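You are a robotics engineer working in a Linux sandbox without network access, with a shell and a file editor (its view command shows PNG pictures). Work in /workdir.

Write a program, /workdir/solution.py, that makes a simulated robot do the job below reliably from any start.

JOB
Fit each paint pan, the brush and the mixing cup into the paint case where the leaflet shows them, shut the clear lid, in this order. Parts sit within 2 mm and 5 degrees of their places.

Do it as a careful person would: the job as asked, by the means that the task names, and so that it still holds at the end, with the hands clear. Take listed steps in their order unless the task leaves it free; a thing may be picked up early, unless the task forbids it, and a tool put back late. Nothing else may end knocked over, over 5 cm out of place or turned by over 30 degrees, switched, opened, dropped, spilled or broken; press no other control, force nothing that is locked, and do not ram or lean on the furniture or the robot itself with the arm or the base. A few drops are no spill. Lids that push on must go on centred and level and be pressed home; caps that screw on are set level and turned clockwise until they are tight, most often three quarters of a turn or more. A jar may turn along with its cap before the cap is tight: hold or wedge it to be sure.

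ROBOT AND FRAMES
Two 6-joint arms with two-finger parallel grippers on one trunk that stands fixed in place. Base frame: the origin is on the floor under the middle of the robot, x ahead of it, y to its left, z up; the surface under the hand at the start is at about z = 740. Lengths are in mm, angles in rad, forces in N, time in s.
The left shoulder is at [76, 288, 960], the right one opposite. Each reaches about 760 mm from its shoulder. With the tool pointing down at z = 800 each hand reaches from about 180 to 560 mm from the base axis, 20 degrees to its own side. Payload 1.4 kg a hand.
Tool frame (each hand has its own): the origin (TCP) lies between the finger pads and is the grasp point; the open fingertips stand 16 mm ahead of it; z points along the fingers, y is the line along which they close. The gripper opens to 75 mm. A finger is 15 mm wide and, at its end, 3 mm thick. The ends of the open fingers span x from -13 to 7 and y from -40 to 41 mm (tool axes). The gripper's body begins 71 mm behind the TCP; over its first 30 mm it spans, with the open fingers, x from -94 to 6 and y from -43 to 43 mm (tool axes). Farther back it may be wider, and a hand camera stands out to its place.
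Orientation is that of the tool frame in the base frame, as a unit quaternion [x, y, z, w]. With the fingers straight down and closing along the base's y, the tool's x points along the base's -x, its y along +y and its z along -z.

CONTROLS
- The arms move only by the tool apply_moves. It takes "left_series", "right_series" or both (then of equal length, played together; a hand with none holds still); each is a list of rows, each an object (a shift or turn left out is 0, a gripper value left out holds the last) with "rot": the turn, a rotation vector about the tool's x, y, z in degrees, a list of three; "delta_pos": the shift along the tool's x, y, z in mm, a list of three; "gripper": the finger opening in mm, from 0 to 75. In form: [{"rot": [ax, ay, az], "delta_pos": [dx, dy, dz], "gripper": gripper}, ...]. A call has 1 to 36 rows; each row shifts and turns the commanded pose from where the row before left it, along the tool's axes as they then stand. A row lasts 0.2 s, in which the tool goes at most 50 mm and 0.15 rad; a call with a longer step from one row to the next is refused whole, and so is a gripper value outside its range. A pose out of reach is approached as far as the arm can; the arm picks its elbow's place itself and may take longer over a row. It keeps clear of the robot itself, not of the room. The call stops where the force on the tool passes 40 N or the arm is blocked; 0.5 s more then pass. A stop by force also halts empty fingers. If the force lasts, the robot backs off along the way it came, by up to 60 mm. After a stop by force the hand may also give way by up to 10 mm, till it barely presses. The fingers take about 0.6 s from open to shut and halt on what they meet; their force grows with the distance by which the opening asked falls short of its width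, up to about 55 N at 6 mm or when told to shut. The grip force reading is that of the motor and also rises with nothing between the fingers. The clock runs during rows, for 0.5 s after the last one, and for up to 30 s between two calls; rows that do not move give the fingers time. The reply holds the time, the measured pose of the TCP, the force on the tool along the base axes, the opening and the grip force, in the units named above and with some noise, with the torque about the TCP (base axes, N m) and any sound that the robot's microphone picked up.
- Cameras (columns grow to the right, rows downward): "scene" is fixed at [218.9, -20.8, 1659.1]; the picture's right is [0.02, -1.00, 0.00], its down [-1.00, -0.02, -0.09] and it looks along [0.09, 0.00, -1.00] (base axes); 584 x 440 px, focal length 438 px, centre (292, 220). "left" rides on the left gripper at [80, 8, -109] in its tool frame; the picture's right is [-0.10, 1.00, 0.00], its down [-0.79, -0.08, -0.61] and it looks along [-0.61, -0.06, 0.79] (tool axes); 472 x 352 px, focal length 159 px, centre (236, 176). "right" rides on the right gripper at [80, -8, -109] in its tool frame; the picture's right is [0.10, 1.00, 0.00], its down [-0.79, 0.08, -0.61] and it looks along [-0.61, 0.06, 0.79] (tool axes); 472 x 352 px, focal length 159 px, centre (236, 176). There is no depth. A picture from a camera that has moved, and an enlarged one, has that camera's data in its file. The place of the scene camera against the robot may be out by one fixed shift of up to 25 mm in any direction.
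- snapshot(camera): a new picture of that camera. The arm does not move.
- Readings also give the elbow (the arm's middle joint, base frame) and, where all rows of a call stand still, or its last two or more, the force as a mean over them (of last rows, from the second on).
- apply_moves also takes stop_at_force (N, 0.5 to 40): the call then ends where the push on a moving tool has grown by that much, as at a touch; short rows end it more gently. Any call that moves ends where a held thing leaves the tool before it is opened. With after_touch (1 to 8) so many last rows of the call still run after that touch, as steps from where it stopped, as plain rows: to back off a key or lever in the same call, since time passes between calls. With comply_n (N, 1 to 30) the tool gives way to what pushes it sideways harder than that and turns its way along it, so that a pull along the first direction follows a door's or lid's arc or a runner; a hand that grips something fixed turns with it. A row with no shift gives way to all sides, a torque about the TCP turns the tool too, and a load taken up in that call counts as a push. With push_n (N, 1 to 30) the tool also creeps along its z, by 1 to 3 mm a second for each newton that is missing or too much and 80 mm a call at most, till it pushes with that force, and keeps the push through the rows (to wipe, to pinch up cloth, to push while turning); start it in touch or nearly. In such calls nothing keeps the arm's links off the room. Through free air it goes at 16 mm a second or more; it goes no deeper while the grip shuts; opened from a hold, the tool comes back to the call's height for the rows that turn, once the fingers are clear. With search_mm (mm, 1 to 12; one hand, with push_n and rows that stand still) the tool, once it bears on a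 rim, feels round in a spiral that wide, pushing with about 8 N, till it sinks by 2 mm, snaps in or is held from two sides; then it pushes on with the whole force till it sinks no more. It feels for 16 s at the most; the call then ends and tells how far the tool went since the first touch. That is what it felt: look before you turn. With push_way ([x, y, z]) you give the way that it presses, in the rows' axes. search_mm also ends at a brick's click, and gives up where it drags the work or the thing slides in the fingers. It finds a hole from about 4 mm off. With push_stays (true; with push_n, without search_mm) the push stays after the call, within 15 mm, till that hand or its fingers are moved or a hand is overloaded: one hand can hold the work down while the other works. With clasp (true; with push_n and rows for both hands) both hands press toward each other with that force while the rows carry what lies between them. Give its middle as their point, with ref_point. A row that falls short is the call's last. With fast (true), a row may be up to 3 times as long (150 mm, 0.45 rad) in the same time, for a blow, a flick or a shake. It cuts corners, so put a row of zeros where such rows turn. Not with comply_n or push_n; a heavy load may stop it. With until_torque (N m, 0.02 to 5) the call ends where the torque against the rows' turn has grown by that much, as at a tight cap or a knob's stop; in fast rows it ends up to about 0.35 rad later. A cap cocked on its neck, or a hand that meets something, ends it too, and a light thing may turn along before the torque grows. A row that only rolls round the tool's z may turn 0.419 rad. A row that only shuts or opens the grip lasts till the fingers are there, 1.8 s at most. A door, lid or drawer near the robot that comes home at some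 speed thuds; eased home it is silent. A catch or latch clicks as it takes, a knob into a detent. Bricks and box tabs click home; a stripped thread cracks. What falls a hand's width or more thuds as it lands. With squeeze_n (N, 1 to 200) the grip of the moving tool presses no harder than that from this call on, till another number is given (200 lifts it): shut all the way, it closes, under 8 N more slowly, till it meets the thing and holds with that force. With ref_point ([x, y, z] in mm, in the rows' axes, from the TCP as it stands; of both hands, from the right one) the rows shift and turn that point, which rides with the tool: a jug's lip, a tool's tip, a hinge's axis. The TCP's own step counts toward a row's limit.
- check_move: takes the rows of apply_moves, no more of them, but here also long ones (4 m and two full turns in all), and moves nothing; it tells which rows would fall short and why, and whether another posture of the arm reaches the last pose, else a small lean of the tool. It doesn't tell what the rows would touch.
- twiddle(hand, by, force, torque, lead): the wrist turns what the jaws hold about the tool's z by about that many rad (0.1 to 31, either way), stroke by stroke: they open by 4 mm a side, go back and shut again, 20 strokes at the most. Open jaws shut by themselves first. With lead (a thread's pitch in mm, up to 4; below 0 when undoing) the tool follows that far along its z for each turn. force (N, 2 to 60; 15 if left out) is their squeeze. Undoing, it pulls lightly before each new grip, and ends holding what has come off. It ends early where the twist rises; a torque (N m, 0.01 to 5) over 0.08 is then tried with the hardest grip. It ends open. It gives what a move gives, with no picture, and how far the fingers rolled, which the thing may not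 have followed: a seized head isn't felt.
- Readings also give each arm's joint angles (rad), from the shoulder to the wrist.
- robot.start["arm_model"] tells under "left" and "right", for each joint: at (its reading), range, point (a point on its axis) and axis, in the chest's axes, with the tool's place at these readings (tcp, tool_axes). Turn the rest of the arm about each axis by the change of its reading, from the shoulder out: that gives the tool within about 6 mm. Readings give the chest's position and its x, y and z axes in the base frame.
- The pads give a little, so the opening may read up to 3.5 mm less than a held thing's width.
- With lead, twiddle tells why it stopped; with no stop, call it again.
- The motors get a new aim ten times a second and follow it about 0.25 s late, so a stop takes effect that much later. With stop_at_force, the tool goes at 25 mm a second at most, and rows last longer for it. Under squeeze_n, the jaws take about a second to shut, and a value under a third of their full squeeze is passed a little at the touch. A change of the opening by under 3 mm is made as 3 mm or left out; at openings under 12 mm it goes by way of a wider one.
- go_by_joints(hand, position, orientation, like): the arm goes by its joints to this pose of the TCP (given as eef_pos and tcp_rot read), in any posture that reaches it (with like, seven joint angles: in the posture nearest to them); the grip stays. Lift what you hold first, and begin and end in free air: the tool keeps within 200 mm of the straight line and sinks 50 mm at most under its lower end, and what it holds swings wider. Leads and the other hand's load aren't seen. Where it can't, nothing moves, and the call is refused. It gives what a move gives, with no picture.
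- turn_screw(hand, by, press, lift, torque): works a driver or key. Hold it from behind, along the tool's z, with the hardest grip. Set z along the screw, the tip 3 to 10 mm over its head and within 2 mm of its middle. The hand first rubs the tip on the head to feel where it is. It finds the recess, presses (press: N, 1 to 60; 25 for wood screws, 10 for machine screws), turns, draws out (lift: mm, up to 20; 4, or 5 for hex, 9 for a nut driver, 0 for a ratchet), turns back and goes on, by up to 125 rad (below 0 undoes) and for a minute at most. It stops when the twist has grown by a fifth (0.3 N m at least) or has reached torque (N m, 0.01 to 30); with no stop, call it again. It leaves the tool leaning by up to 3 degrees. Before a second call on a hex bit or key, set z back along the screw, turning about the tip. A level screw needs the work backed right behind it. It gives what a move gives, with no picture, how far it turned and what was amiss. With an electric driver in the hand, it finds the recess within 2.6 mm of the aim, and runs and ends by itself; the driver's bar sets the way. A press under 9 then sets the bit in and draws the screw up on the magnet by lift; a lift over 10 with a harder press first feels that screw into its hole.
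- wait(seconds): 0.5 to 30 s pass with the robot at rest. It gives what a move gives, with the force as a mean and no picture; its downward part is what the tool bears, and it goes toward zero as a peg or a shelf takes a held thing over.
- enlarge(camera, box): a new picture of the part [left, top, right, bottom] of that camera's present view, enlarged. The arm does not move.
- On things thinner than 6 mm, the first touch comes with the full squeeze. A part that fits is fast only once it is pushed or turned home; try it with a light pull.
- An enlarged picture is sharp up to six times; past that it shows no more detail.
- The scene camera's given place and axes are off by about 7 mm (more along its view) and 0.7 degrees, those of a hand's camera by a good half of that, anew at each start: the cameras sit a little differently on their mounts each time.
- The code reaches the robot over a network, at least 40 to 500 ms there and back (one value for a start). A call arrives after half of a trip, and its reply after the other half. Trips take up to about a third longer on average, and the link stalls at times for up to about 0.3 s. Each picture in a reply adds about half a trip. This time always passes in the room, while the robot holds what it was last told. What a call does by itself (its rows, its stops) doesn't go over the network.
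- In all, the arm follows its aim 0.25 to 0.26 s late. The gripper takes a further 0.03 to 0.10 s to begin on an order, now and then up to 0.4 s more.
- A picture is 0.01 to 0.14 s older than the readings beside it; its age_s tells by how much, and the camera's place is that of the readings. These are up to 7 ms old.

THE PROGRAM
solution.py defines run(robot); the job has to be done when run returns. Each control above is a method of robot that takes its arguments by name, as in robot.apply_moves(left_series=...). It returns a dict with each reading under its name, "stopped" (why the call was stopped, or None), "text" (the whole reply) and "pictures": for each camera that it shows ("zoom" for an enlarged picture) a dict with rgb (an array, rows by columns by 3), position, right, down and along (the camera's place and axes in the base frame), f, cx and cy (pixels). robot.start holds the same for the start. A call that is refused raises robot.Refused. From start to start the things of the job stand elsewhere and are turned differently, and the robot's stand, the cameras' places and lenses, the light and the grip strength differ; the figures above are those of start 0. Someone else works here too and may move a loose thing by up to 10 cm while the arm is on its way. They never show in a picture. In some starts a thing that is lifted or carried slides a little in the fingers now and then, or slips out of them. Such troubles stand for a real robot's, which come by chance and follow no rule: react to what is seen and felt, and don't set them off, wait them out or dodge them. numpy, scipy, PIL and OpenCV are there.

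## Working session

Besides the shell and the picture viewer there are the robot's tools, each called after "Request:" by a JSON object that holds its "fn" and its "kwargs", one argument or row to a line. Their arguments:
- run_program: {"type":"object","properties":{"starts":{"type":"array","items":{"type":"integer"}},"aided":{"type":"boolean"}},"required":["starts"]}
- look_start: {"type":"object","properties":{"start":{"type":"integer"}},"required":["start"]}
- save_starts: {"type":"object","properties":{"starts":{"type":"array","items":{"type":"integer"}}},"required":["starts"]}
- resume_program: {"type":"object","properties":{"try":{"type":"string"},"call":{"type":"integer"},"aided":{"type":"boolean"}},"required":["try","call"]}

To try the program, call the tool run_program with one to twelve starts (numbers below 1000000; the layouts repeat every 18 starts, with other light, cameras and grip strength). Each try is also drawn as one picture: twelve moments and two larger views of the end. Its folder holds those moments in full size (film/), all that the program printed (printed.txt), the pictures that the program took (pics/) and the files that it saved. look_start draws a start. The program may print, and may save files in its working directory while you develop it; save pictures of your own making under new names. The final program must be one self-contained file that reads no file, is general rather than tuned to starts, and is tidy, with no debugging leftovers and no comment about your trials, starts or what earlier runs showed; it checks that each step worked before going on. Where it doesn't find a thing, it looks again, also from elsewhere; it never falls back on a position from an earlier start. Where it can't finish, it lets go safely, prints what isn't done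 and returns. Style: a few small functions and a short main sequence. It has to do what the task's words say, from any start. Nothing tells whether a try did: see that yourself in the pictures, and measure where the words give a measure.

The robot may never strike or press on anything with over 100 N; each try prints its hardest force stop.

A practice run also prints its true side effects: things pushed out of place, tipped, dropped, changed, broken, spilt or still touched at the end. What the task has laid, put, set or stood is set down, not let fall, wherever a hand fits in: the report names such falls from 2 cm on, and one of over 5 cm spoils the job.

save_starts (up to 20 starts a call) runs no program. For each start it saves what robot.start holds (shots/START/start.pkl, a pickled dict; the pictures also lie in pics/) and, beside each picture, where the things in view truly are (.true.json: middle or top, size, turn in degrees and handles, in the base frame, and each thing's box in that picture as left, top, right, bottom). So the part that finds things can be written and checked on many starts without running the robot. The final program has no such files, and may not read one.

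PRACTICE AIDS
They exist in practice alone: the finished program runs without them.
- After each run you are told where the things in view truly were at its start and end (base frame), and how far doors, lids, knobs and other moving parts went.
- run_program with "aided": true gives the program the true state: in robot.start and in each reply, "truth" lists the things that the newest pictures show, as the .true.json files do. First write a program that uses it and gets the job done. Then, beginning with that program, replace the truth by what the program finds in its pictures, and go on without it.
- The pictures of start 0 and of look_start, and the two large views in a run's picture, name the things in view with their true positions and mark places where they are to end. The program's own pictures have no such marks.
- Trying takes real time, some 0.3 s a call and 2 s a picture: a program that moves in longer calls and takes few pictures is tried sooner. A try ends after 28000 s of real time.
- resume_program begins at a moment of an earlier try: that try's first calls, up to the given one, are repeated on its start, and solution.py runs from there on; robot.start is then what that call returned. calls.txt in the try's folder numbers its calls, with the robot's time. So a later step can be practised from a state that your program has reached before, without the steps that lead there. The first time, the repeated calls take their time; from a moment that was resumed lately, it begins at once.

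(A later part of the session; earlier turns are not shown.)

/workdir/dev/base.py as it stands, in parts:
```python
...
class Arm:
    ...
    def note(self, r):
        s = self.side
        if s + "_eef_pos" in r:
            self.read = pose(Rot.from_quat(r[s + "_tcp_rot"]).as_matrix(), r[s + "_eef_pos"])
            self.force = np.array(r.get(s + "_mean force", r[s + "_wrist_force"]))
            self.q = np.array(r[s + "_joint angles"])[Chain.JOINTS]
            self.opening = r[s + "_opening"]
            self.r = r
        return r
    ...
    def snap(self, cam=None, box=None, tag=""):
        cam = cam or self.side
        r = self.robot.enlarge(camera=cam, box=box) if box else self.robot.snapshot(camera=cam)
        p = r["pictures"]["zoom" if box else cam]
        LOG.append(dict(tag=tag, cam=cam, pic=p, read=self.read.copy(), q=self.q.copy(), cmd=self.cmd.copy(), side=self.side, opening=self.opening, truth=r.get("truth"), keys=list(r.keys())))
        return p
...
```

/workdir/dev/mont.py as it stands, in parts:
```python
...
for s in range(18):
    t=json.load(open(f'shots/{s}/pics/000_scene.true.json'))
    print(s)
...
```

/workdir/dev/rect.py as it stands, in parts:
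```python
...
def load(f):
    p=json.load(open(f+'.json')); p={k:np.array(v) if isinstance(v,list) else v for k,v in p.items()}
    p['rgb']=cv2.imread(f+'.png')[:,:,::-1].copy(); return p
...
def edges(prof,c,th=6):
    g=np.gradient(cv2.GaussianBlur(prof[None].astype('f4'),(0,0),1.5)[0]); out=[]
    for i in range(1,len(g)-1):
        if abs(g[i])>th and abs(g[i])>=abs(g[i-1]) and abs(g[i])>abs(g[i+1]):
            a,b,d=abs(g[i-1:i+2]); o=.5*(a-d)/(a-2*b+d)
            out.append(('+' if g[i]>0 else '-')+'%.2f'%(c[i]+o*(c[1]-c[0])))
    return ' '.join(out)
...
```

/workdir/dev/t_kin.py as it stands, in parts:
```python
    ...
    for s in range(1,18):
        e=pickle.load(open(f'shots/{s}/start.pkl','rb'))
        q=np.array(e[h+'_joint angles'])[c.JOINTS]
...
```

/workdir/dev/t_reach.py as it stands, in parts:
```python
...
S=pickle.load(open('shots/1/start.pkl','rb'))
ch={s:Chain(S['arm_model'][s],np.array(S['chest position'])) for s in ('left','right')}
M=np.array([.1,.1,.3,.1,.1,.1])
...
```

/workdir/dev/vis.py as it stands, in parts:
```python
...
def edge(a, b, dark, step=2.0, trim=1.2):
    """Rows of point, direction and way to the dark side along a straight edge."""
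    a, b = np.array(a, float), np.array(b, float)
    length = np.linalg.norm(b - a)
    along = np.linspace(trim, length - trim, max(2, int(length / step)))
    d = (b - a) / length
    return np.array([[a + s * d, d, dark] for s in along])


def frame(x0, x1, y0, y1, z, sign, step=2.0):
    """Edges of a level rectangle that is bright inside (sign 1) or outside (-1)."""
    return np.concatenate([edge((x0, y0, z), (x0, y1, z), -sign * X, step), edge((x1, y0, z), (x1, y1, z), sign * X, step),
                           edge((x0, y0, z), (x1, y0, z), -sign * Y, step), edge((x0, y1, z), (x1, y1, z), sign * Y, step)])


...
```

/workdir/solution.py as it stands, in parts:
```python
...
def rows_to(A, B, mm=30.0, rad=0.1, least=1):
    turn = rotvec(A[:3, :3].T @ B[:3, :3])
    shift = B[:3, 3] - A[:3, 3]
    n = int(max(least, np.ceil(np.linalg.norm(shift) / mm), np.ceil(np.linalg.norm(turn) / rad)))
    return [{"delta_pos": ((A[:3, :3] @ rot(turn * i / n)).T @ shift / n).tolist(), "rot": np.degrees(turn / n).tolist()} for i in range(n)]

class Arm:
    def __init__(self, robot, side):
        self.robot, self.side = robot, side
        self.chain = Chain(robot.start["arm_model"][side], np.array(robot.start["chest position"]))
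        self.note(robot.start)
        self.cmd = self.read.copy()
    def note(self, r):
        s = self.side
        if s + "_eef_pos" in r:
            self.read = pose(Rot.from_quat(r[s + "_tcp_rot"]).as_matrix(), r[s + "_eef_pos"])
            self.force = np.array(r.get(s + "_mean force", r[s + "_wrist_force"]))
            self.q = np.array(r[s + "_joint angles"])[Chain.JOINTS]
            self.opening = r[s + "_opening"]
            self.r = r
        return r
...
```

```bash
cd /workdir; mkdir -p src; cat > src/1_geometry.py <<'E'
"""Fits the paint pans, the brush and the mixing cup into the paint case and shuts its lid.

Places are kept in the case's frame: origin in the middle of its rim, x toward the hinge, z up.
The case is also the target by which each hand camera corrects its arm's readings.
"""
import itertools

import cv2
import numpy as np
from scipy.optimize import linear_sum_assignment
from scipy.spatial.transform import Rotation

X, Y, Z = np.eye(3)
DEG = np.pi / 180
RANDOM = np.random.default_rng(0)


class Trouble(Exception):
    """A step that did not work."""


# ---------------------------------------------------------------- geometry

def norm(v):
    return float(np.linalg.norm(v))


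def cross(a, b):
    return np.array([a[1] * b[2] - a[2] * b[1], a[2] * b[0] - a[0] * b[2], a[0] * b[1] - a[1] * b[0]])


def rot(vector):
    return cv2.Rodrigues(np.asarray(vector, float))[0]


def rotvec(R):
    return Rotation.from_matrix(R).as_rotvec()


def pose(p=(0, 0, 0), R=np.eye(3)):
    T = np.eye(4)
    T[:3, :3], T[:3, 3] = R, p
    return T


def inv(T):
    return pose(-T[:3, :3].T @ T[:3, 3], T[:3, :3].T)


def put(T, points):
    return np.asarray(points, float) @ T[:3, :3].T + T[:3, 3]


def nudge(x):
    """The pose for a shift and a turn, given as six numbers."""
    return pose(x[:3], rot(x[3:6]))


def twist(T):
    return np.r_[T[:3, 3], rotvec(T[:3, :3])]


def spread(shift, height, tilt, yaw):
    """Covariance of a pose from its doubts in mm and degrees."""
    return np.diag(np.square([shift, shift, height, tilt * DEG, tilt * DEG, yaw * DEG]))


def wrap(angle, period=2 * np.pi):
    return (angle + period / 2) % period - period / 2


def angle_about(axis, a, b):
    return np.arctan2(axis @ cross(a, b), a @ b - (axis @ a) * (axis @ b))


def heading(T):
    return np.arctan2(T[1, 0], T[0, 0])


def grid(xs, ys, zs):
    return np.array(list(itertools.product(xs, ys, zs)), float)


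def downward(yaw=0.0, lean=0.0):
    """Tool axes: fingers down, turned by yaw, then leaning about the line along which they close."""
    return rot(Z * yaw) @ rot(-Y * lean) @ np.diag([-1.0, 1.0, -1.0])


class Chain:
    """Kinematics of one arm in the base frame."""
    JOINTS = [0, 1, 3, 4, 5, 6]

    def __init__(self, model, chest):
        self.at = np.array(model["at"])[self.JOINTS]
        self.range = np.array(model["range"])[self.JOINTS]
        self.point = np.array(model["point"])[self.JOINTS] + chest
        self.axis = np.array([np.divide(model["axis"][j], norm(model["axis"][j])) for j in self.JOINTS])
        self.tool = pose(np.add(model["tcp"], chest), Rotation.from_matrix(np.transpose(model["tool_axes"])).as_matrix())
        self.wrist = self.point[5] + self.axis[5] * ((self.point[4] - self.point[5]) @ self.axis[5])

    def links(self, q):
        turns = (rot(a * d) for a, d in zip(self.axis, q - self.at))
        return list(itertools.accumulate((pose(p - R @ p, R) for p, R in zip(self.point, turns)), np.matmul))

    def forward(self, q):
        return self.links(q)[-1] @ self.tool

    def jacobian(self, q):
        links = self.links(q)
        tcp = put(links[-1], self.tool[:3, 3])
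        axes = [L[:3, :3] @ a for L, a in zip(links, self.axis)]
        return np.array([np.r_[cross(a, tcp - put(L, p)), a] for L, a, p in zip(links, axes, self.point)]).T

    def solve(self, T):
        """Joint angles for a tool pose, or None where the arm is too short."""
        a, p, n = self.axis, self.point, self.axis[1]
        M = T @ inv(self.tool)
        wrist = put(M, self.wrist)
        waist = angle_about(a[0], self.wrist - p[0], wrist - p[0])
        back = rot(-a[0] * waist)
        wrist, R = back @ (wrist - p[0]) + p[0], back @ M[:3, :3]
        c, s = n @ a[5], n @ cross(a[4], a[5])
        swing = np.sign(s) * np.arcsin(np.clip(n @ R @ a[5] / np.hypot(c, s), -1, 1)) - np.arctan(c / s)
        pitch = angle_about(n, rot(a[4] * swing) @ a[5], R @ a[5])
        span = wrist - rot(n * pitch) @ (self.wrist - p[3]) - p[1]
        upper, fore = p[2] - p[1], p[3] - p[2]
        cosine = (span @ span - upper @ upper - fore @ fore) / (2 * norm(upper) * norm(fore))
        if abs(cosine) >= 1:
            return None
        bend = angle_about(n, upper, fore)
        elbow = np.sign(bend) * np.arccos(cosine) - bend
        shoulder = angle_about(n, upper + rot(n * elbow) @ fore, span)
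        roll = angle_about(a[5], a[4], (rot(n * pitch) @ rot(a[4] * swing)).T @ R @ a[4])
        middle = self.range.mean(1)
        return middle + wrap(self.at + [waist, shoulder, elbow, pitch - shoulder - elbow, swing, roll] - middle)
E
cat > src/2_views.py <<'E'


# ---------------------------------------------------------------- pictures

def edge(a, b, dark, step=2.0, trim=1.5):
    """Rows of point, direction and way to the dark side along a straight edge."""
    a, d = np.array(a, float), np.subtract(b, a)
    shares = np.linspace(trim, norm(d) - trim, max(2, int(norm(d) / step))) / norm(d)
    return np.array([[a + s * d, d / norm(d), dark] for s in shares])


def frame(x0, x1, y0, y1, z, sign, step=2.0):
    """Edges of a level rectangle that is bright inside (sign 1) or outside (-1)."""
    return np.concatenate([edge((x, y0, z), (x, y1, z), s * sign * X, step) for x, s in ((x0, -1), (x1, 1))]
                          + [edge((x0, y, z), (x1, y, z), s * sign * Y, step) for y, s in ((y0, -1), (y1, 1))])


def ring(centre, radius, sign, n=48):
    angles = np.arange(n) * 2 * np.pi / n
    out = np.column_stack([np.cos(angles), np.sin(angles), np.zeros(n)])
    return np.stack([centre + radius * out, np.cross(Z, out), sign * out], 1)


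def sample(image, uv, outside=0):
    return cv2.remap(image, uv.astype("f4"), None, cv2.INTER_LINEAR, borderValue=outside)


class View:
    """A picture with its camera's pose, and a mask of what in it is not hidden."""

    def __init__(self, picture, camera):
        self.rgb, self.camera = cv2.GaussianBlur(picture["rgb"].astype("f4"), (0, 0), 0.6), camera
        self.f, self.centre = picture["f"], np.array([picture["cx"], picture["cy"]]) - 0.5
        self.free = np.ones(self.rgb.shape[:2], "f4")
        self.free[:3] = self.free[-3:] = self.free[:, :3] = self.free[:, -3:] = 0
        r, g, b = self.rgb.transpose(2, 0, 1)
        total = r + g + b + 30
        self.tone = {"white": self.rgb.min(2), "blue": 400 * (b - r) / total,
                     "teal": 200 * (g + b - 2 * r) / total, "red": 200 * (2 * r - g - b) / total}

    def pixels(self, points):
        P = put(inv(self.camera), points)
        return self.f * P[..., :2] / np.maximum(P[..., 2:], 1.0) + self.centre

    def on_plane(self, uv, z):
        rays = np.column_stack([(np.atleast_2d(uv) - self.centre) / self.f, np.ones(len(np.atleast_2d(uv)))])
        rays = rays @ self.camera[:3, :3].T
        return self.camera[:3, 3] + rays * ((z - self.camera[2, 3]) / np.minimum(rays[:, 2:], -1e-3))

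    def shows(self, points, free=None):
        return sample(self.free if free is None else free, self.pixels(points)[None])[0] > 0.99

    def without(self, bodies, free=None):
        """The mask less what these convex bodies cover."""
        free = (self.free if free is None else free).copy()
        for points in bodies:
            if put(inv(self.camera), points)[:, 2].min() > 5:
                cv2.fillConvexPoly(free, cv2.convexHull(self.pixels(points).round().astype("i4")), 0)
        return free

    def steps(self, tone, T, edges, reach, free):
        """For each edge point the picture's normal and how far off the step from bright to dark lies."""
        P = put(T, edges[:, 0])
        uv = self.pixels(P)
        along = self.pixels(P + 0.1 * edges[:, 1] @ T[:3, :3].T) - uv
        along /= np.maximum(np.linalg.norm(along, axis=1), 1e-9)[:, None]
        n = along[:, ::-1] * [1, -1]
        n *= np.sign(((self.pixels(P + 0.1 * edges[:, 2] @ T[:3, :3].T) - uv) * n).sum(1))[:, None]
        ks = np.arange(-int(reach) - 2, int(reach) + 3)
        line = uv[:, None] + ks[None, :, None] * n[:, None]
        profile = sum(sample(self.tone[tone], line + s * along[:, None]) for s in (-1, 0, 1)) / 3
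        slope = (profile[:, :-2] - profile[:, 2:]) / 2
        mid = slope[:, 1:-1]
        peak = (mid >= slope[:, :-2]) & (mid >= slope[:, 2:]) & (mid > 4)
        i, k = np.arange(len(P)), np.argmax(peak * mid * np.exp(-(ks[2:-2] / reach) ** 2), 1)
        a, b, c = slope[i, k], slope[i, k + 1], slope[i, k + 2]
        offset = ks[k + 2] + 0.5 * (a - c) / np.minimum(a - 2 * b + c, -1e-6)
        seen = self.shows(P, free)
        return n[seen], np.where(peak[i, k], offset, 99.0)[seen], edges[seen, 0]

    def fit(self, tone, guess, edges, doubt, reaches, start=None, free=None):
        """Pose at which the edges lie on the picture's, the share of them that do, and its covariance."""
        x = np.r_[np.zeros(6) if start is None else twist(inv(guess) @ start), 0.0]
        prior = np.diag([0, 0, 0, 0, 0, 0, 20.0])
        prior[:6, :6] = np.linalg.inv(doubt)
        for reach in reaches:
            T = guess @ nudge(x)
            n, offset, points = self.steps(tone, T, edges(inv(T) @ self.camera[:, 3]), max(2, reach), free)
            if len(n) < 16:
                return guess, 0.0, doubt
            uv = self.pixels(put(T, points))
            moved = [self.pixels(put(guess @ nudge(x[:6] + 1e-4 * d), points)) for d in np.eye(6)]
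            J = np.column_stack([((m - uv) * n).sum(1) * 1e4 for m in moved] + [np.ones(len(n))])
            offset, step = offset - x[6], np.zeros(7)
            for k in range(2, 7):
                weight = (offset < 50) / (1 + ((offset - J @ step) * k / reach) ** 2)
                information = (J.T * weight) @ J + prior
                step = np.linalg.solve(information, (J.T * weight) @ offset - prior @ x)
            x = x + step
        return guess @ nudge(x), np.mean(abs(offset - J @ step) < 1.0), np.linalg.inv(information)[:6, :6]

    def likely(self, image, guess, doubt, points, signs, rounds=5, n=2500):
        """The poses, best first, at which the picture's values at the points agree most with the signs."""
        xs, signs = RANDOM.multivariate_normal(np.zeros(6), doubt, n), signs - signs.mean()
        for k in range(rounds):
            turns = Rotation.from_rotvec(xs[:, 3:]).as_matrix()
            uv = self.pixels(put(guess, points @ turns.transpose(0, 2, 1) + xs[:, None, :3]))
            values, seen = sample(image, uv), sample(self.free, uv)
            values = seen * (values - (values * seen).sum(1, keepdims=True) / (seen.sum(1, keepdims=True) + 1e-6))
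            scores = values @ signs / (np.linalg.norm(values, axis=1) + 10) / norm(signs)
            order = np.argsort(-scores)[:n // 25]
            best, xs = xs[order], np.repeat(xs[order], 25, 0)
            xs[np.arange(len(xs)) % 25 > 0] += RANDOM.multivariate_normal(np.zeros(6), doubt / 3 ** (k + 1.5), len(best) * 24)
        return [guess @ nudge(x) for x in best], scores.max()
E
cat > src/3_things.py <<'E'


# ---------------------------------------------------------------- the paint set (mm)

TABLE, FLOOR = -16.0, -6.5
POCKETS = [np.array([20.0, 98.0 - 28 * i, FLOOR]) for i in range(8)]
CUP_SEAT = np.array([-23.0, -86.0, FLOOR])
HOLLOWS = [(1.5, 38.5, p[1] - 12.5, p[1] + 12.5) for p in POCKETS] + [(-43, -4, -54, 110.5), (-43, -4, -110.5, -58)]
CASE_EDGES = np.concatenate([frame(*hollow, 0, -1, 2.5) for hollow in HOLLOWS] + [frame(-46, 46, -120, 120, 0, 1, 4)])


def find_case(view, doubt, free):
    """Where the case seems to lie in a view whose camera pose is in doubt, with covariance, or None."""
    scale = view.f / norm(view.camera[:3, 3])
    starts, reach = [np.eye(4)], min(3 * np.sqrt(doubt[:3, :3].diagonal().max()), 6) + 1
    if reach > 6:
        inside = grid(np.linspace(-36, 33, 4), np.linspace(-102, 102, 9), [0])
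        outside = np.r_[grid([-56, 58], np.linspace(-80, 80, 8), [0]), grid(np.linspace(-30, 30, 5), [-128, 128], [0])]
        signs = np.r_[np.ones(len(inside)), -np.ones(len(outside))]
        blue = cv2.GaussianBlur(view.tone["blue"], (0, 0), 5 * scale)
        starts = view.likely(blue, np.eye(4), doubt, np.r_[inside, outside], signs)[0][:60:2]
    best = (None, 0.0, None)
    for start in starts:
        reaches = np.maximum(2, reach * scale * np.array([1, 1, 0.7, 0.5, 0.3, 0.1, 0.1]))
        best = max(best, view.fit("white", np.eye(4), lambda eye: CASE_EDGES, doubt, reaches, start, free), key=lambda f: f[1])
        if best[1] > 0.85:
            break
    enough = best[1] > 0.6 and view.shows(put(best[0], CASE_EDGES[:, 0]), free).sum() > 100
    return (best[0], best[2]) if enough else None
E
cat > dev/t_find.py <<'E'
import glob,pickle,json,time
for f in sorted(glob.glob('src/[123]_*.py')): exec(open(f).read())
np.set_printoptions(precision=1, suppress=True, linewidth=200)
def camof(p): return pose(p['position'],Rotation.from_matrix(np.column_stack([p['right'],p['down'],p['along']])).as_matrix())
HAND=[grid([-108,8],[-60,60],[-95,-60])]+[np.r_[grid([-8,8],[s*36,s*43],[17]),grid([-108,8],[s*36,s*62],[-60])] for s in (-1,1)]+[grid([-75,-10],[-32,32],[-120,-95])]
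for s in range(18):
    d=pickle.load(open(f'shots/{s}/start.pkl','rb'))
    c=[t for t in json.load(open(f'shots/{s}/pics/000_scene.true.json'))['things'] if t['name']=='paint case'][0]['centre']
    out=[]
    for cam in ('scene','left','right'):
        t=time.time()
        p=d['pictures'][cam]; W=pose((-470,-30,-756))
        v=View(p,W@camof(p))
        if cam!='scene':
            T=W@pose(d[cam+'_eef_pos'],Rotation.from_quat(d[cam+'_tcp_rot']).as_matrix())
            v.free=v.without([put(T,h) for h in HAND])
        r=find_case(v,spread(70,12,2.5,5),None)
        out.append(f"{cam} {None if r is None else r[0][:3,3]+[470,30,0]-[c[0],c[1],0]} {time.time()-t:.1f}s")
    print(s,*out)
E
python3 dev/t_find.py
```

```text
0 scene [-12.3   6.7   0.2] 0.3s left [ -8.5   8.3 -10.9] 0.1s right [-14.   10.2   2.9] 0.1s
1 scene [ 3.9 -6.1 26.4] 0.1s left [8.  4.3 8.9] 0.1s right [-10.8   7.3   5.3] 0.1s
2 scene [-8.2 -3.7  8.6] 0.1s left [ 6.  -3.5 11.3] 0.1s right [  7.6 -16.4  -6.8] 0.1s
3 scene [ 13.  -15.4   6.7] 0.1s left [-15.8 -12.9   3.6] 0.1s right [10.  -9.5  0.1] 0.1s
4 scene [  3.3 -23.7   3.8] 0.1s left [ -0.8 -11.    7.1] 0.1s right [ -0.4 -12.3  -3. ] 0.1s
5 scene [-1.6  8.6  7.8] 0.1s left [-7.7 -0.6  1.8] 0.1s right [-9.6  9.1 -5.5] 0.1s
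6 scene [ 9.9 -2.  23.8] 0.1s left [6.  9.5 0.4] 0.1s right [-66.7  23.1 -22.8] 0.1s
7 scene [13.3  9.2 12.4] 0.1s left [17.7 20.  -0.5] 0.1s right [-17.9  14.2  13.3] 0.1s
8 scene [-6.3  2.3 11.3] 0.1s left [ 5.7  9.8 -7.5] 0.1s right [-12.9  -1.1   1.6] 0.1s
9 scene [ 10.2 -19.   13.6] 0.3s left [-8.6 -7.5 -4.9] 0.1s right [ 3.2 17.  15.8] 0.1s
10 scene [ 2.3 -5.2  4.4] 0.1s left [-13.7  -0.3  -2.6] 0.1s right [1.3 7.7 8.8] 0.1s
11 scene [-1.9  4.8  6.4] 0.1s left [-3.8 -8.9 13.9] 0.1s right [-6.5  1.3 -5. ] 0.1s
12 scene [ 5.  -5.2 21.2] 0.1s left [3.4 0.6 3.6] 0.1s right [-9.8 -9.5 -9. ] 0.1s
13 scene [ 7.1 12.4 -2.9] 0.3s left [-5.4 -4.6  2.7] 0.1s right [11.5 -9.2 10.9] 0.1s
14 scene [1.6 6.4 8.8] 0.3s left [-10.2   8.5  -5.2] 0.1s right [12.5 -0.4  2.3] 0.1s
15 scene [-16.2   9.7   9. ] 0.3s left [13.2 -2.  11.2] 0.1s right [ 9.3 17.7 18.3] 0.1s
16 scene [ 6.3  1.7 15.3] 0.1s left [ -0.4 -13.3   3.1] 0.1s right [ -8.5  -9.6 -11.8] 0.1s
17 scene [ 19.1 -14.6   2.2] 0.1s left [6.1 2.2 5.9] 0.1s right [ 1.9 -7.3 -9.2] 0.1s
```

```bash
cd /workdir; cat > src/4_arm.py <<'E'


# ---------------------------------------------------------------- an arm

def hand_bodies(opening):
    """The fingers, the gripper's body and its motor as convex bodies in the tool frame."""
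    fingers = [np.r_[grid([-8, 7.5], [s * (opening / 2 - 0.5), s * (opening / 2 + 4.5)], [16.5]),
                     grid([-90, 8], [s * (opening / 2 - 0.5), s * (opening / 2 + 23)], [-63])] for s in (-1, 1)]
    return fingers + [grid([-108, 8], [-62, 62], [-95, -60]), grid([-75, -10], [-32, 32], [-120, -95])]


def camera_pose(picture):
    axes = np.column_stack([picture["right"], picture["down"], picture["along"]])
    return pose(picture["position"], Rotation.from_matrix(axes).as_matrix())


class Arm:
    """One arm, with a running estimate of how its true pose differs from its readings."""
    BASE, OFFSET, SAG, PLAY, MOUNT, LOCAL = (slice(0, 4), slice(4, 10), slice(10, 14), slice(14, 17),
                                             slice(17, 20), slice(20, 26))
    DOUBT = np.r_[8, 8, 3, np.r_[1, 1, 1.5, 1.5, 2.5, 2.5, 2.5, 0.7, 0.7, 2, 3, [0.15] * 3, [0.5] * 3, [0.12] * 6] * DEG]
    SPARE = np.array([0.1, 0.1, 0.3, 0.1, 0.1, 0.1])

    def __init__(self, robot, side, origin):
        self.robot, self.side, self.origin = robot, side, np.array(origin, float)
        self.chain = Chain(robot.start["arm_model"][side], robot.start["chest position"])
        self.fix, self.doubt = np.zeros(26), np.diag(self.DOUBT ** 2)
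        self.note(robot.start)
        self.command, self.looked_from, self.way = self.read, self.q, np.ones(6)
        self.mount = inv(self.read) @ camera_pose(robot.start["pictures"][side])
        self.lag = {way: way * np.array([0.35, 1.1, 0.6, 0.6, 0.6, 0.5]) * DEG for way in (-1, 1)}

    def note(self, reply):
        value = lambda name: reply[f"{self.side}_{name}"]
        self.read = pose(value("eef_pos"), Rotation.from_quat(value("tcp_rot")).as_matrix())
        self.opening, self.reply = value("opening"), reply
        q = np.array(value("joint angles"))[Chain.JOINTS]
        J, T = self.chain.jacobian(q), self.chain.forward(q)
        miss = np.r_[self.read[:3, 3] - T[:3, 3], rotvec(self.read[:3, :3] @ T[:3, :3].T)]
        weight = np.array([4e-5] * 3 + [1] * 3)
        self.q = q + np.linalg.solve((J.T * weight) @ J + np.eye(6), (J.T * weight) @ miss)

    def nearness(self, q):
        return np.exp(-(norm(q - self.looked_from) / 0.3) ** 2)

    def tool(self, q=None, fix=None, way=None):
        """The true pose of the tool at these joint readings."""
        q, fix, way = (own if given is None else given for given, own in ((q, self.q), (fix, self.fix), (way, self.way)))
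        links = self.chain.links(q)
        weight_at = put(links[-1], self.chain.wrist - 50 * Z)
        true = q + fix[self.OFFSET] + fix[self.LOCAL] * self.nearness(q)
        true[:3] += fix[self.PLAY] * way[:3]
        true[1:5] += fix[self.SAG] * [(L[:3, :3] @ a) @ cross(Z, weight_at - put(L, p)) / 300 for L, a, p
                                      in zip(links[1:5], self.chain.axis[1:5], self.chain.point[1:5])]
        return pose(fix[:3], rot(Z * fix[3])) @ pose(-self.origin) @ self.chain.forward(true)

    def camera(self, fix=None):
        return self.tool(fix=fix) @ self.mount @ pose(R=rot((self.fix if fix is None else fix)[self.MOUNT]))

    def joints(self, T, way=None, rounds=3):
        """Joint readings at which the tool truly has this pose, or None if that is out of easy reach."""
        asked, limits = pose(self.origin) @ T, self.chain.range
        q = self.chain.solve(asked)
        q = self.chain.solve(pose([-25, 0, 0]) @ asked) if q is None else q
        for _ in range(rounds):
            if q is not None:
                q = self.chain.solve(self.chain.forward(q) @ inv(self.tool(q, way=way)) @ T)
        easy = q is not None and (q > limits[:, 0] + self.SPARE).all() and (q < limits[:, 1] - self.SPARE).all()
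        return q if easy else None

    def send(self, aims, extra=(), **options):
        """Commands these joint angles one after the other; tells whether the hand got through unhindered."""
        rows = []
        for aim in aims:
            T = self.chain.forward(aim)
            step, self.command = twist(inv(self.command) @ T), T
            n = int(max(norm(step[:3]) / 45, norm(step[3:]) / 0.14)) + 1
            rows += [{"delta_pos": (step[:3] @ rot(step[3:] * k / n) / n).tolist(), "rot": (step[3:] / n / DEG).tolist()}
                     for k in range(n)]
        rows += extra
        for first in range(0, len(rows), 36):
            self.note(self.robot.apply_moves(**{f"{self.side}_series": rows[first:first + 36]}, **options))
            if self.reply["stopped"]:
                self.resume()
                return False
        return True

    def resume(self):
        """After a stop, makes the commanded pose known again."""
        self.command, like = self.read, np.insert(self.q, 2, 0).tolist()
        try:
            self.note(self.robot.go_by_joints(hand=self.side, position=self.read[:3, 3].tolist(), like=like,
                                              orientation=Rotation.from_matrix(self.read[:3, :3]).as_quat().tolist()))
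        except self.robot.Refused:
            pass

    def travel(self, legs, learn=0.0, **options):
        """Goes along legs of (joint angles, mm a row), leading each joint by the lag that its friction gives it."""
        q, aims, slid = self.q, [], np.zeros(6)
        for goal, pace in legs:
            way = np.where(abs(goal - q) > 0.1 * DEG, np.sign(goal - q), self.way)
            lag = np.where(way > 0, self.lag[1], self.lag[-1])
            motion = self.chain.jacobian(q) @ (goal - q)
            n = int(max(norm(motion[:3]), 250 * norm(motion[3:]), 150 * abs(goal - q).max()) / pace) + 1
            aims += [q + (goal - q) * k / n + lag for k in range(int((way == self.way).all()), n + 1)]
            slid = slid * (way == self.way) + abs(goal - q)
            q, self.way = goal, way
        unhindered = self.send(aims, [{}], **options)
        for way in (-1, 1):
            taught = unhindered * learn * (self.way == way) * (slid > 0.5 * DEG)
            self.lag[way] += taught * np.clip(q - self.q, -DEG, DEG)
        return unhindered

    def lower(self, T, rise=10.0, learn=1.0, first=()):
        """Comes down to a pose with a run-up for every joint, which makes the stop repeatable."""
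        low, high = self.joints(T), self.joints(pose(rise * Z) @ T)
        if low is None or high is None:
            raise Trouble("out of reach")
        way = np.where(abs(low - high) > 0.25 * DEG, np.sign(low - high), 1.0)
        shift = self.chain.solve(self.chain.forward(low) @ inv(self.tool(low, way=way)) @ T) - low
        low, high = low + shift, high + shift
        back = low - way * np.maximum(abs(low - high), 0.8 * DEG)
        high = np.where(abs(low - high) > 0.25 * DEG, back, low)
        return self.travel([*first, (back, 10), (high, 2.5), (low, max(2.5, rise / 6))], learn)

    def grip(self, opening, squeeze=200):
        self.send([], [{"gripper": float(opening)}, {}], squeeze_n=squeeze)
        return self.opening

    def picture(self, at=None, half=80.0):
        """A view from the hand, enlarged so that it shows half mm to each side of a point if one is given."""
        if at is None:
            picture = self.robot.snapshot(camera=self.side)["pictures"][self.side]
        else:
            whole = self.robot.start["pictures"][self.side]
            size, P = np.array(whole["rgb"].shape[1::-1]), put(inv(self.camera()), at)
            reach = size * np.clip(whole["f"] * half / max(P[2], 1) / size[0], 1 / 12, 1 / 2)
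            middle = np.clip(whole["f"] * P[:2] / max(P[2], 1) + [whole["cx"], whole["cy"]], reach, size - reach)
            picture = self.robot.enlarge(camera=self.side, box=np.r_[middle - reach, middle + reach].tolist())["pictures"]["zoom"]
        view = View(picture, self.camera())
        view.free = view.without([put(self.tool(), body) for body in hand_bodies(self.opening)])
        return view

    def calibrate(self, view, covered=()):
        """Corrects the estimate, and the view's pose, by the case if the view shows it."""
        near = self.nearness(self.q)
        fade = np.ones(26)
        fade[self.LOCAL] = near
        self.fix, self.looked_from = self.fix * fade, self.q
        self.doubt = self.doubt * np.outer(fade, fade) + np.diag((1 - fade ** 2) * self.DOUBT ** 2)
        H = self.sensitivity()
        doubt = H @ self.doubt @ H.T + spread(0.5, 0.5, 0.1, 0.1)
        found = find_case(view, doubt, view.without(covered))
        if found is None:
            return False
        view.camera, before = inv(found[0]) @ view.camera, self.fix
        for _ in range(3):
            H = self.sensitivity()
            gain = self.doubt @ H.T @ np.linalg.inv(H @ self.doubt @ H.T + found[1] + spread(0.15, 0.15, 0.03, 0.03))
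            self.fix = before + gain @ (twist(view.camera @ inv(self.camera())) + H @ (self.fix - before))
        self.doubt = self.doubt - gain @ H @ self.doubt
        return True

    def sensitivity(self):
        back = inv(self.camera())
        return np.array([twist(self.camera(self.fix + 1e-4 * d) @ back) for d in np.eye(26)]).T * 1e4

    def measure_fingers(self, views):
        """Sets the camera's place on the hand by where the open fingertips show in views from different poses."""
        tips = np.array([[6.0, s * (self.opening / 2 + 1.8), 15.5] for s in (-1, 1)])
        light, view = np.max([v.rgb.max(2) for v in views], 0), views[0]
        mount = self.mount @ pose(R=rot(self.fix[self.MOUNT]))
        dark = cv2.morphologyEx((light < 0.55 * np.median(light[:40]) + 15).astype("u1"), cv2.MORPH_OPEN, np.ones((3, 3)))
        labels, rays = cv2.connectedComponents(dark)[1], []
        for tip in tips:
            inside = put(inv(mount), tip + [-8, 0, -25])
            u, v = (view.f * inside[:2] / inside[2] + view.centre).astype(int)
            rows, columns = np.nonzero((labels == labels[v, u]) & (dark > 0))
            if len(rows) < 500:
                return False
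            apex = np.array([columns[rows <= rows.min() + 2].mean(), rows.min()])
            rays.append(mount[:3, :3] @ np.r_[(apex - view.centre) / view.f, 1])
        depths = np.linalg.lstsq(np.column_stack([-rays[0], rays[1]]), tips[1] - tips[0], rcond=None)[0]
        place = np.mean(tips - depths[:, None] * rays, 0)
        if norm(place - self.mount[:3, 3]) > 12:
            return False
        self.mount[:3, 3] = place
        return True
E
cat > dev/hook.py <<'E'


# ---- dev hooks
import pickle
np.set_printoptions(precision=2, suppress=True, linewidth=220)
LOG = []
TAG = [""]
_picture = Arm.picture
def _pic(self, at=None, half=80.0):
    v = _picture(self, at, half)
    LOG.append(dict(view=v, tag=TAG[0], side=self.side, q=self.q.copy(), tool=self.tool(), guess=v.camera.copy(), opening=self.opening, t=self.reply["t"], truth=self.reply.get("truth"), mount=self.mount.copy(), fix=self.fix.copy()))
    return v
Arm.picture = _pic
_vinit = View.__init__
def _vi(self, picture, camera):
    _vinit(self, picture, camera); self.raw = picture
View.__init__ = _vi
def dump():
    out = []
    for l in LOG:
        l = dict(l); v = l.pop("view")
        l.update(png=cv2.imencode(".png", np.ascontiguousarray(v.raw["rgb"][:, :, ::-1]))[1], f=v.f, cx=v.raw["cx"], cy=v.raw["cy"], camera=v.camera, extra=getattr(v, "extra", None))
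        out.append(l)
    pickle.dump(out, open("log.pkl", "wb"))
def truth(robot_reply, name):
    return [t for t in robot_reply.get("truth", []) if name in t["name"]]
def setup(robot):
    c = truth(robot.start, "paint case")[0]["centre"]
    arms = [Arm(robot, s, [c[0], c[1], 756]) for s in ("left", "right")]
    return arms
def prepare(A):
    s = 1 if A.side == "left" else -1
    views = []
    for yaw, lean, p in ((0, .3, (-90, 120 * s, 170)), (-1.0 * s, 0.1, (-60, 110 * s, 130)), (.6 * s, .3, (-100, 60 * s, 130))):
        q = A.joints(pose(p, downward(yaw, lean)))
        if q is None: continue
        A.travel([(q, 30)], 0.5)
        if len(views) < 2:
            views.append(A.picture(put(A.tool(), [0, 0, 5]), 60))
        v = A.picture(); g = v.camera; ok = A.calibrate(v)
        print(A.side, "cal", ok, twist(v.camera @ inv(g)) * [1, 1, 1, 57, 57, 57])
    m = A.mount[:3, 3].copy()
    print("fingers", A.measure_fingers(views), m, A.mount[:3, 3])
def park(A):
    s = 1 if A.side == "left" else -1
    A.travel([(A.joints(pose(np.array([300, 400 * s, 980]) - A.origin, downward(0, 0))), 35)])
E
cat > dev/e4.py <<'E'
def run(robot):
    L, R = setup(robot)
    park(R); prepare(L)
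    TAG[0] = "rep"
    for yaw, lean, y in ((-1.57, 0.1, 70), (-1.57, 0.4, -70), (1.57, -0.2, 98)):
        T = pose((20, y, 36), downward(yaw, lean))
        q = L.joints(pose(90 * Z) @ T)
        if q is None or L.joints(T) is None: print("skip"); continue
        L.travel([(q, 30)], 0.5)
        for k in range(6):
            if k == 3: T = pose((0.7, -0.5, -3.5)) @ T
            L.lower(T)
            pred = L.tool()
            v = L.picture(put(L.tool(), [0, 0, 16]), 90); ok = L.calibrate(v)
            seen = v.camera @ inv(L.camera()) @ L.tool()
            print(k, ok, "t", L.reply["t"], "pred", pred[:3, 3] - T[:3, 3], "seen", seen[:3, 3] - T[:3, 3], rotvec(seen[:3, :3] @ T[:3, :3].T) / DEG, "filt", L.tool()[:3, 3] - seen[:3, 3], L.way)
        L.travel([(q, 30)], 0.5)
    TAG[0] = "parts"
    for name, A in (("purple", L), ("black", L), ("brush", R), ("cup", R), ("yellow", R)):
        if name == "brush": park(L); prepare(R)
        t = truth(robot.start, name)[0]; c = np.array(t["centre"]) - A.origin
        for yaw, lean, d in ((0.2, 0.1, (20, 0, 55)), (-0.9 if A is L else 1.2, 0, (0, 0, 55)), (0.7 if A is L else -0.5, 0.4, (20, 0, 60))):
            T = pose(c + d, downward(yaw, lean)); q = A.joints(T)
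            if q is None: print("skip", name); continue
            A.travel([(A.joints(pose(70 * Z) @ A.tool()), 30), (A.joints(pose(70 * Z) @ T), 30), (q, 15)], .5)
            TAG[0] = name + "wide"
            v = A.picture(); g = v.camera; ok = A.calibrate(v); print(name, ok, twist(v.camera @ inv(g)) * [1, 1, 1, 57, 57, 57])
            TAG[0] = name
            A.picture(c, 110 if name == "brush" else 40)
        A.travel([(A.joints(pose(70 * Z) @ A.tool()), 30)])
    print(L.fix * np.r_[1, 1, 1, [57.3] * 23], R.fix * np.r_[1, 1, 1, [57.3] * 23])
    dump()
E
cat src/[1-4]_*.py dev/hook.py dev/e4.py > solution.py
```

```text
(no output)
```

Request:
{"fn": "run_program", "kwargs": {
  "starts": [0],
  "aided": true
}}

```text
start 0: the program crashed; ended at 107 s after 54 calls; force stops 0; side effects: none; picture: runs/007_start0/film.png
truly, at the start (base frame, mm): red paint pan middle [510.0, -63.0, 747.0], turned -46.0 degrees; orange paint pan middle [537.0, 52.0, 747.0], turned -134.0 degrees; yellow paint pan middle [312.0, -233.0, 747.0], turned 64.0 degrees; green paint pan middle [301.0, 242.0, 747.0], turned 61.0 degrees; blue paint pan middle [512.0, 174.0, 747.0], turned -106.0 degrees; purple paint pan middle [322.0, -61.0, 747.0], turned 155.0 degrees; brown paint pan middle [231.0, -43.0, 747.0], turned 94.0 degrees; black paint pan middle [260.0, 80.0, 747.0], turned 101.0 degrees; paint brush middle [274.0, -171.0, 746.0], turned 177.0 degrees; mixing cup middle [522.0, -199.0, 748.0], turned 110.0 degrees; clear lid middle [501.0, 0.0, 787.0], turned to 130.0 degrees (shut 0.0, open 130.0); paint case middle [415.0, 0.0, 749.0], turned -90.0 degrees; leaflet middle [684.0, 0.0, 873.0], turned -90.0 degrees
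truly, at the end (base frame, mm): red paint pan middle [510.0, -63.0, 747.0], turned -46.0 degrees; orange paint pan middle [537.0, 52.0, 747.0], turned -134.0 degrees; yellow paint pan middle [312.0, -233.0, 747.0], turned 64.0 degrees; blue paint pan middle [512.0, 174.0, 747.0], turned -106.0 degrees; purple paint pan middle [322.0, -61.0, 747.0], turned 155.0 degrees; brown paint pan middle [231.0, -43.0, 747.0], turned 94.0 degrees; black paint pan middle [260.0, 80.0, 747.0], turned 101.0 degrees; paint brush middle [274.0, -171.0, 746.0], turned 177.0 degrees; mixing cup middle [522.0, -199.0, 748.0], turned 110.0 degrees; clear lid middle [501.0, 0.0, 787.0], turned to 130.0 degrees (shut 0.0, open 130.0); paint case middle [415.0, 0.0, 749.0], turned -90.0 degrees; leaflet middle [684.0, 0.0, 873.0], turned -90.0 degrees
truly, parts that move: clear lid turns from 0 (shut) to 130 (open) degrees: 130 at the start, 130 to 130 on the way, 130 at the end
1.]
5 True t 39.0 pred [-0.86 -0.61 -0.49] seen [-0.93 -0.64 -0.57] [-0.01  0.17 -0.13] filt [0.02 0.01 0.04] [ 1.  1.  1. -1.  1.  1.]
0 True t 48.1 pred [-0.25  2.32 -2.53] seen [-0.51  4.53 -4.69] [0.72 0.45 0.61] filt [-0.   -0.03 -0.01] [ 1.  1.  1. -1.  1.  1.]
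1 True t 52.0 pred [-0.33  0.18 -0.19] seen [-0.6   0.41 -0.29] [-0.03  0.06 -0.  ] filt [ 0.13 -0.1   0.02] [ 1.  1.  1. -1.  1.  1.]
2 True t 55.8 pred [ 0.97 -1.49  2.57] seen [ 1.23 -1.76  2.67] [-0.36 -0.27 -0.1 ] filt [-0.15  0.15 -0.03] [ 1.  1.  1. -1.  1.  1.]
3 True t 59.5 pred [ 0.49 -0.65  3.9 ] seen [ 0.42 -0.8   3.98] [-0.21 -0.51 -0.08] filt [ 0.04  0.09 -0.04] [ 1.  1.  1. -1.  1.  1.]
4 True t 63.1 pred [-1.14  0.81 -1.28] seen [-1.18  0.95 -1.2 ] [0.47 0.37 0.02] filt [ 0.03 -0.08 -0.06] [ 1.  1.  1. -1.  1.  1.]
5 True t 67.0 pred [ 1.49 -1.22 -0.01] seen [ 1.64 -1.16 -0.03] [-0.29 -0.01  0.01] filt [-0.08 -0.02  0.01] [ 1.  1.  1. -1.  1.  1.]
0 True t 80.2 pred [-0.62 -1.27  0.69] seen [ 0.21 -2.3   0.68] [-0.26 -0.22  0.46] filt [0.02 0.06 0.02] [ 1.  1.  1. -1.  1.  1.]
1 True t 84.2 pred [-0.68  0.02  0.43] seen [-0.61 -0.11  0.1 ] [ 0.12 -0.05  0.09] filt [-0.04  0.07  0.16] [ 1.  1.  1. -1.  1.  1.]
2 True t 87.8 pred [ 0.22  0.52 -0.73] seen [ 0.21  0.36 -0.77] [-0.01  0.16 -0.12] filt [0.01 0.1  0.03] [ 1.  1.  1. -1.  1.  1.]
3 True t 91.4 pred [0.84 0.83 1.4 ] seen [0.93 0.79 1.16] [-0.12 -0.08  0.21] filt [-0.06  0.03  0.17] [ 1.  1.  1. -1.  1.  1.]
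4 True t 95.0 pred [ 0.1  -0.75  0.64] seen [ 0.16 -0.7   0.63] [ 0.19 -0.13  0.18] filt [-0.04 -0.03  0.01] [ 1.  1.  1. -1.  1.  1.]
5 True t 98.7 pred [-1.33  1.09 -1.3 ] seen [-1.36  0.92 -1.3 ] [ 0.03  0.29 -0.13] filt [0.02 0.12 0.  ] [ 1.  1.  1. -1.  1.  1.]
purple True [-0.26 -0.9  -1.15 -0.03 -0.01 -0.08]
Traceback (most recent call last):
  File "solution.py", line 537, in run
    A.travel([(A.joints(pose(70 * Z) @ A.tool()), 30), (A.joints(pose(70 * Z) @ T), 30), (q, 15)], .5)
    ~~~~~~~~^^^^^^^^^^^^^^^^^^^^^^^^^^^^^^^^^^^^^^^^^^^^^^^^^^^^^^^^^^^^^^^^^^^^^^^^^^^^^^^^^^^^^^^^^^
  File "solution.py", line 379, in travel
    way = np.where(abs(goal - q) > 0.1 * DEG, np.sign(goal - q), self.way)
                       ~~~~~^~~
TypeError: unsupported operand type(s) for -: 'NoneType' and 'float'
```

```bash
cd /workdir; D=$(ls -d runs/*|tail -1); head -18 $D/printed.txt
```

```text
left cal True [  7.31 -11.58  19.07  -1.85  -4.25   0.21]
left cal True [ 1.19  4.72 -3.54  0.54 -0.28 -0.39]
left cal True [-3.37  4.58 -3.88  0.54  0.45  0.58]
fingers True [  80.27    7.47 -110.1 ] [  81.74    9.31 -114.42]
0 True t 22.0 pred [ 1.54 -0.6   0.92] seen [ 1.57  0.23 -4.41] [0.42 0.34 0.1 ] filt [-0.1   0.06  0.11] [ 1.  1.  1. -1.  1.  1.]
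1 True t 25.6 pred [0.05 0.24 0.45] seen [-0.    0.33  0.08] [ 0.04 -0.02 -0.1 ] filt [-0.01 -0.01  0.09] [ 1.  1.  1. -1.  1.  1.]
2 True t 29.0 pred [-0.66  1.43 -1.2 ] seen [-0.8   1.36 -1.14] [ 0.17  0.47 -0.12] filt [ 0.09  0.04 -0.05] [ 1.  1.  1. -1.  1.  1.]
3 True t 32.2 pred [-0.39 -1.99  1.02] seen [-0.3  -2.03  1.01] [-0.28 -0.3   0.17] filt [-0.05  0.04  0.01] [ 1.  1.  1. -1.  1.  1.]
4 True t 35.7 pred [1.26 0.43 0.61] seen [1.4  0.52 0.65] [0.1  0.04 0.02] filt [-0.07 -0.03 -0.02] [ 1.  1.  1. -1.  1.  1.]
5 True t 39.0 pred [-0.86 -0.61 -0.49] seen [-0.93 -0.64 -0.57] [-0.01  0.17 -0.13] filt [0.02 0.01 0.04] [ 1.  1.  1. -1.  1.  1.]
0 True t 48.1 pred [-0.25  2.32 -2.53] seen [-0.51  4.53 -4.69] [0.72 0.45 0.61] filt [-0.   -0.03 -0.01] [ 1.  1.  1. -1.  1.  1.]
1 True t 52.0 pred [-0.33  0.18 -0.19] seen [-0.6   0.41 -0.29] [-0.03  0.06 -0.  ] filt [ 0.13 -0.1   0.02] [ 1.  1.  1. -1.  1.  1.]
2 True t 55.8 pred [ 0.97 -1.49  2.57] seen [ 1.23 -1.76  2.67] [-0.36 -0.27 -0.1 ] filt [-0.15  0.15 -0.03] [ 1.  1.  1. -1.  1.  1.]
3 True t 59.5 pred [ 0.49 -0.65  3.9 ] seen [ 0.42 -0.8   3.98] [-0.21 -0.51 -0.08] filt [ 0.04  0.09 -0.04] [ 1.  1.  1. -1.  1.  1.]
4 True t 63.1 pred [-1.14  0.81 -1.28] seen [-1.18  0.95 -1.2 ] [0.47 0.37 0.02] filt [ 0.03 -0.08 -0.06] [ 1.  1.  1. -1.  1.  1.]
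5 True t 67.0 pred [ 1.49 -1.22 -0.01] seen [ 1.64 -1.16 -0.03] [-0.29 -0.01  0.01] filt [-0.08 -0.02  0.01] [ 1.  1.  1. -1.  1.  1.]
0 True t 80.2 pred [-0.62 -1.27  0.69] seen [ 0.21 -2.3   0.68] [-0.26 -0.22  0.46] filt [0.02 0.06 0.02] [ 1.  1.  1. -1.  1.  1.]
1 True t 84.2 pred [-0.68  0.02  0.43] seen [-0.61 -0.11  0.1 ] [ 0.12 -0.05  0.09] filt [-0.04  0.07  0.16] [ 1.  1.  1. -1.  1.  1.]
```

```bash
cd /workdir; cat > dev/e5.py <<'E'
def run(robot):
    L, R = setup(robot)
    park(R)
    T = pose((20, 0, 120), downward(-1.57, 0.2))
    q0 = L.joints(T); L.travel([(q0, 30)])
    way = np.array([1, 1, 1, -1, 1, 1.]); lag = way * np.array([0.35, 1.1, 0.6, 0.6, 0.6, 0.5]) * DEG
    J = L.chain.jacobian(q0)[:3]
    for name, runup, shares in (("0.8/4", .8, [.25, .5, .75, 1]), ("0.8/2", .8, [.5, 1]), ("0.8/1", .8, [1]), ("1.6/1", 1.6, [1]), ("1.6/2", 1.6, [.5, 1]), ("1.6/4", 1.6, [.25, .5, .75, 1]), ("3/3", 3, [.33, .67, 1]), ("3/ease", 3, [.45, .8, 1])):
        errs = []; ds = []
        for k in range(8):
            d = RANDOM.normal(0, .12 * DEG, 6) * (k >= 3)
            q = q0 + d; back = q - way * runup * DEG
            L.send([back - lag, back - lag, back + 0.6 * lag] + [back + way * runup * DEG * s + lag for s in shares], [{}])
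            errs.append(L.q - q)
        errs = np.array(errs)
        print(name, "same", errs[:3].std(0) / DEG, "all", errs.std(0) / DEG, "mean", errs.mean(0) / DEG, "mm", (errs @ J.T).std(0))
E
cat src/[1-4]_*.py dev/hook.py dev/e5.py > solution.py
```

```text
(no output)
```

Request:
{"fn": "run_program", "kwargs": {
  "starts": [0],
  "aided": true
}}

```text
start 0: the program ran to its end; ended at 141 s after 66 calls; force stops 0; side effects: none; picture: runs/008_start0/film.png
truly, at the start (base frame, mm): red paint pan middle [510.0, -63.0, 747.0], turned -46.0 degrees; orange paint pan middle [537.0, 52.0, 747.0], turned -134.0 degrees; yellow paint pan middle [312.0, -233.0, 747.0], turned 64.0 degrees; green paint pan middle [301.0, 242.0, 747.0], turned 61.0 degrees; blue paint pan middle [512.0, 174.0, 747.0], turned -106.0 degrees; purple paint pan middle [322.0, -61.0, 747.0], turned 155.0 degrees; brown paint pan middle [231.0, -43.0, 747.0], turned 94.0 degrees; black paint pan middle [260.0, 80.0, 747.0], turned 101.0 degrees; paint brush middle [274.0, -171.0, 746.0], turned 177.0 degrees; mixing cup middle [522.0, -199.0, 748.0], turned 110.0 degrees; clear lid middle [501.0, 0.0, 787.0], turned to 130.0 degrees (shut 0.0, open 130.0); paint case middle [415.0, 0.0, 749.0], turned -90.0 degrees; leaflet middle [684.0, 0.0, 873.0], turned -90.0 degrees
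truly, at the end (base frame, mm): red paint pan middle [510.0, -63.0, 747.0], turned -46.0 degrees; orange paint pan middle [537.0, 52.0, 747.0], turned -134.0 degrees; yellow paint pan middle [312.0, -233.0, 747.0], turned 64.0 degrees; green paint pan middle [301.0, 242.0, 747.0], turned 61.0 degrees; blue paint pan middle [512.0, 174.0, 747.0], turned -106.0 degrees; purple paint pan middle [322.0, -61.0, 747.0], turned 155.0 degrees; brown paint pan middle [231.0, -43.0, 747.0], turned 94.0 degrees; black paint pan middle [260.0, 80.0, 747.0], turned 101.0 degrees; paint brush middle [274.0, -171.0, 746.0], turned 177.0 degrees; mixing cup middle [522.0, -199.0, 748.0], turned 110.0 degrees; clear lid middle [501.0, 0.0, 787.0], turned to 130.0 degrees (shut 0.0, open 130.0); paint case middle [415.0, 0.0, 749.0], turned -90.0 degrees; leaflet middle [684.0, 0.0, 873.0], turned -90.0 degrees
truly, parts that move: clear lid turns from 0 (shut) to 130 (open) degrees: 130 at the start, 130 to 130 on the way, 130 at the end
0.8/4 same [0.01 0.15 0.03 0.11 0.05 0.01] all [0.03 0.1  0.24 0.15 0.08 0.14] mean [-0.17 -0.05 -0.12  0.05 -0.06 -0.07] mm [0.49 0.64 1.36]
0.8/2 same [0.04 0.02 0.02 0.15 0.03 0.08] all [0.08 0.12 0.39 0.25 0.11 0.14] mean [-0.12 -0.17  0.46 -0.28 -0.09 -0.09] mm [0.82 0.48 1.26]
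0.8/1 same [0.03 0.16 0.38 0.24 0.11 0.15] all [0.12 0.18 0.52 0.31 0.13 0.14] mean [-0.1  -0.44  0.93 -0.4  -0.11 -0.16] mm [0.97 1.31 1.15]
1.6/1 same [0.04 0.16 0.29 0.24 0.1  0.06] all [0.08 0.18 0.27 0.21 0.1  0.09] mean [-0.11 -0.58  0.5   0.01 -0.23 -0.36] mm [0.52 0.57 0.82]
1.6/2 same [0.03 0.1  0.16 0.1  0.04 0.17] all [0.11 0.11 0.26 0.21 0.14 0.17] mean [-0.12 -0.62  0.61 -0.18 -0.21 -0.29] mm [0.56 0.58 0.79]
1.6/4 same [0.04 0.09 0.32 0.19 0.01 0.04] all [0.04 0.19 0.33 0.22 0.05 0.13] mean [-0.18 -0.54  0.68 -0.31 -0.12 -0.2 ] mm [0.85 0.77 1.58]
3/3 same [0.05 0.27 0.64 0.32 0.04 0.05] all [0.11 0.2  0.45 0.25 0.08 0.14] mean [-0.06 -0.48  0.75 -0.43 -0.14 -0.15] mm [0.99 0.79 0.64]
3/ease same [0.12 0.17 0.45 0.26 0.14 0.04] all [0.11 0.18 0.45 0.35 0.11 0.09] mean [-0.15 -0.42  0.7  -0.44 -0.13 -0.12] mm [0.49 0.9  0.98]
```

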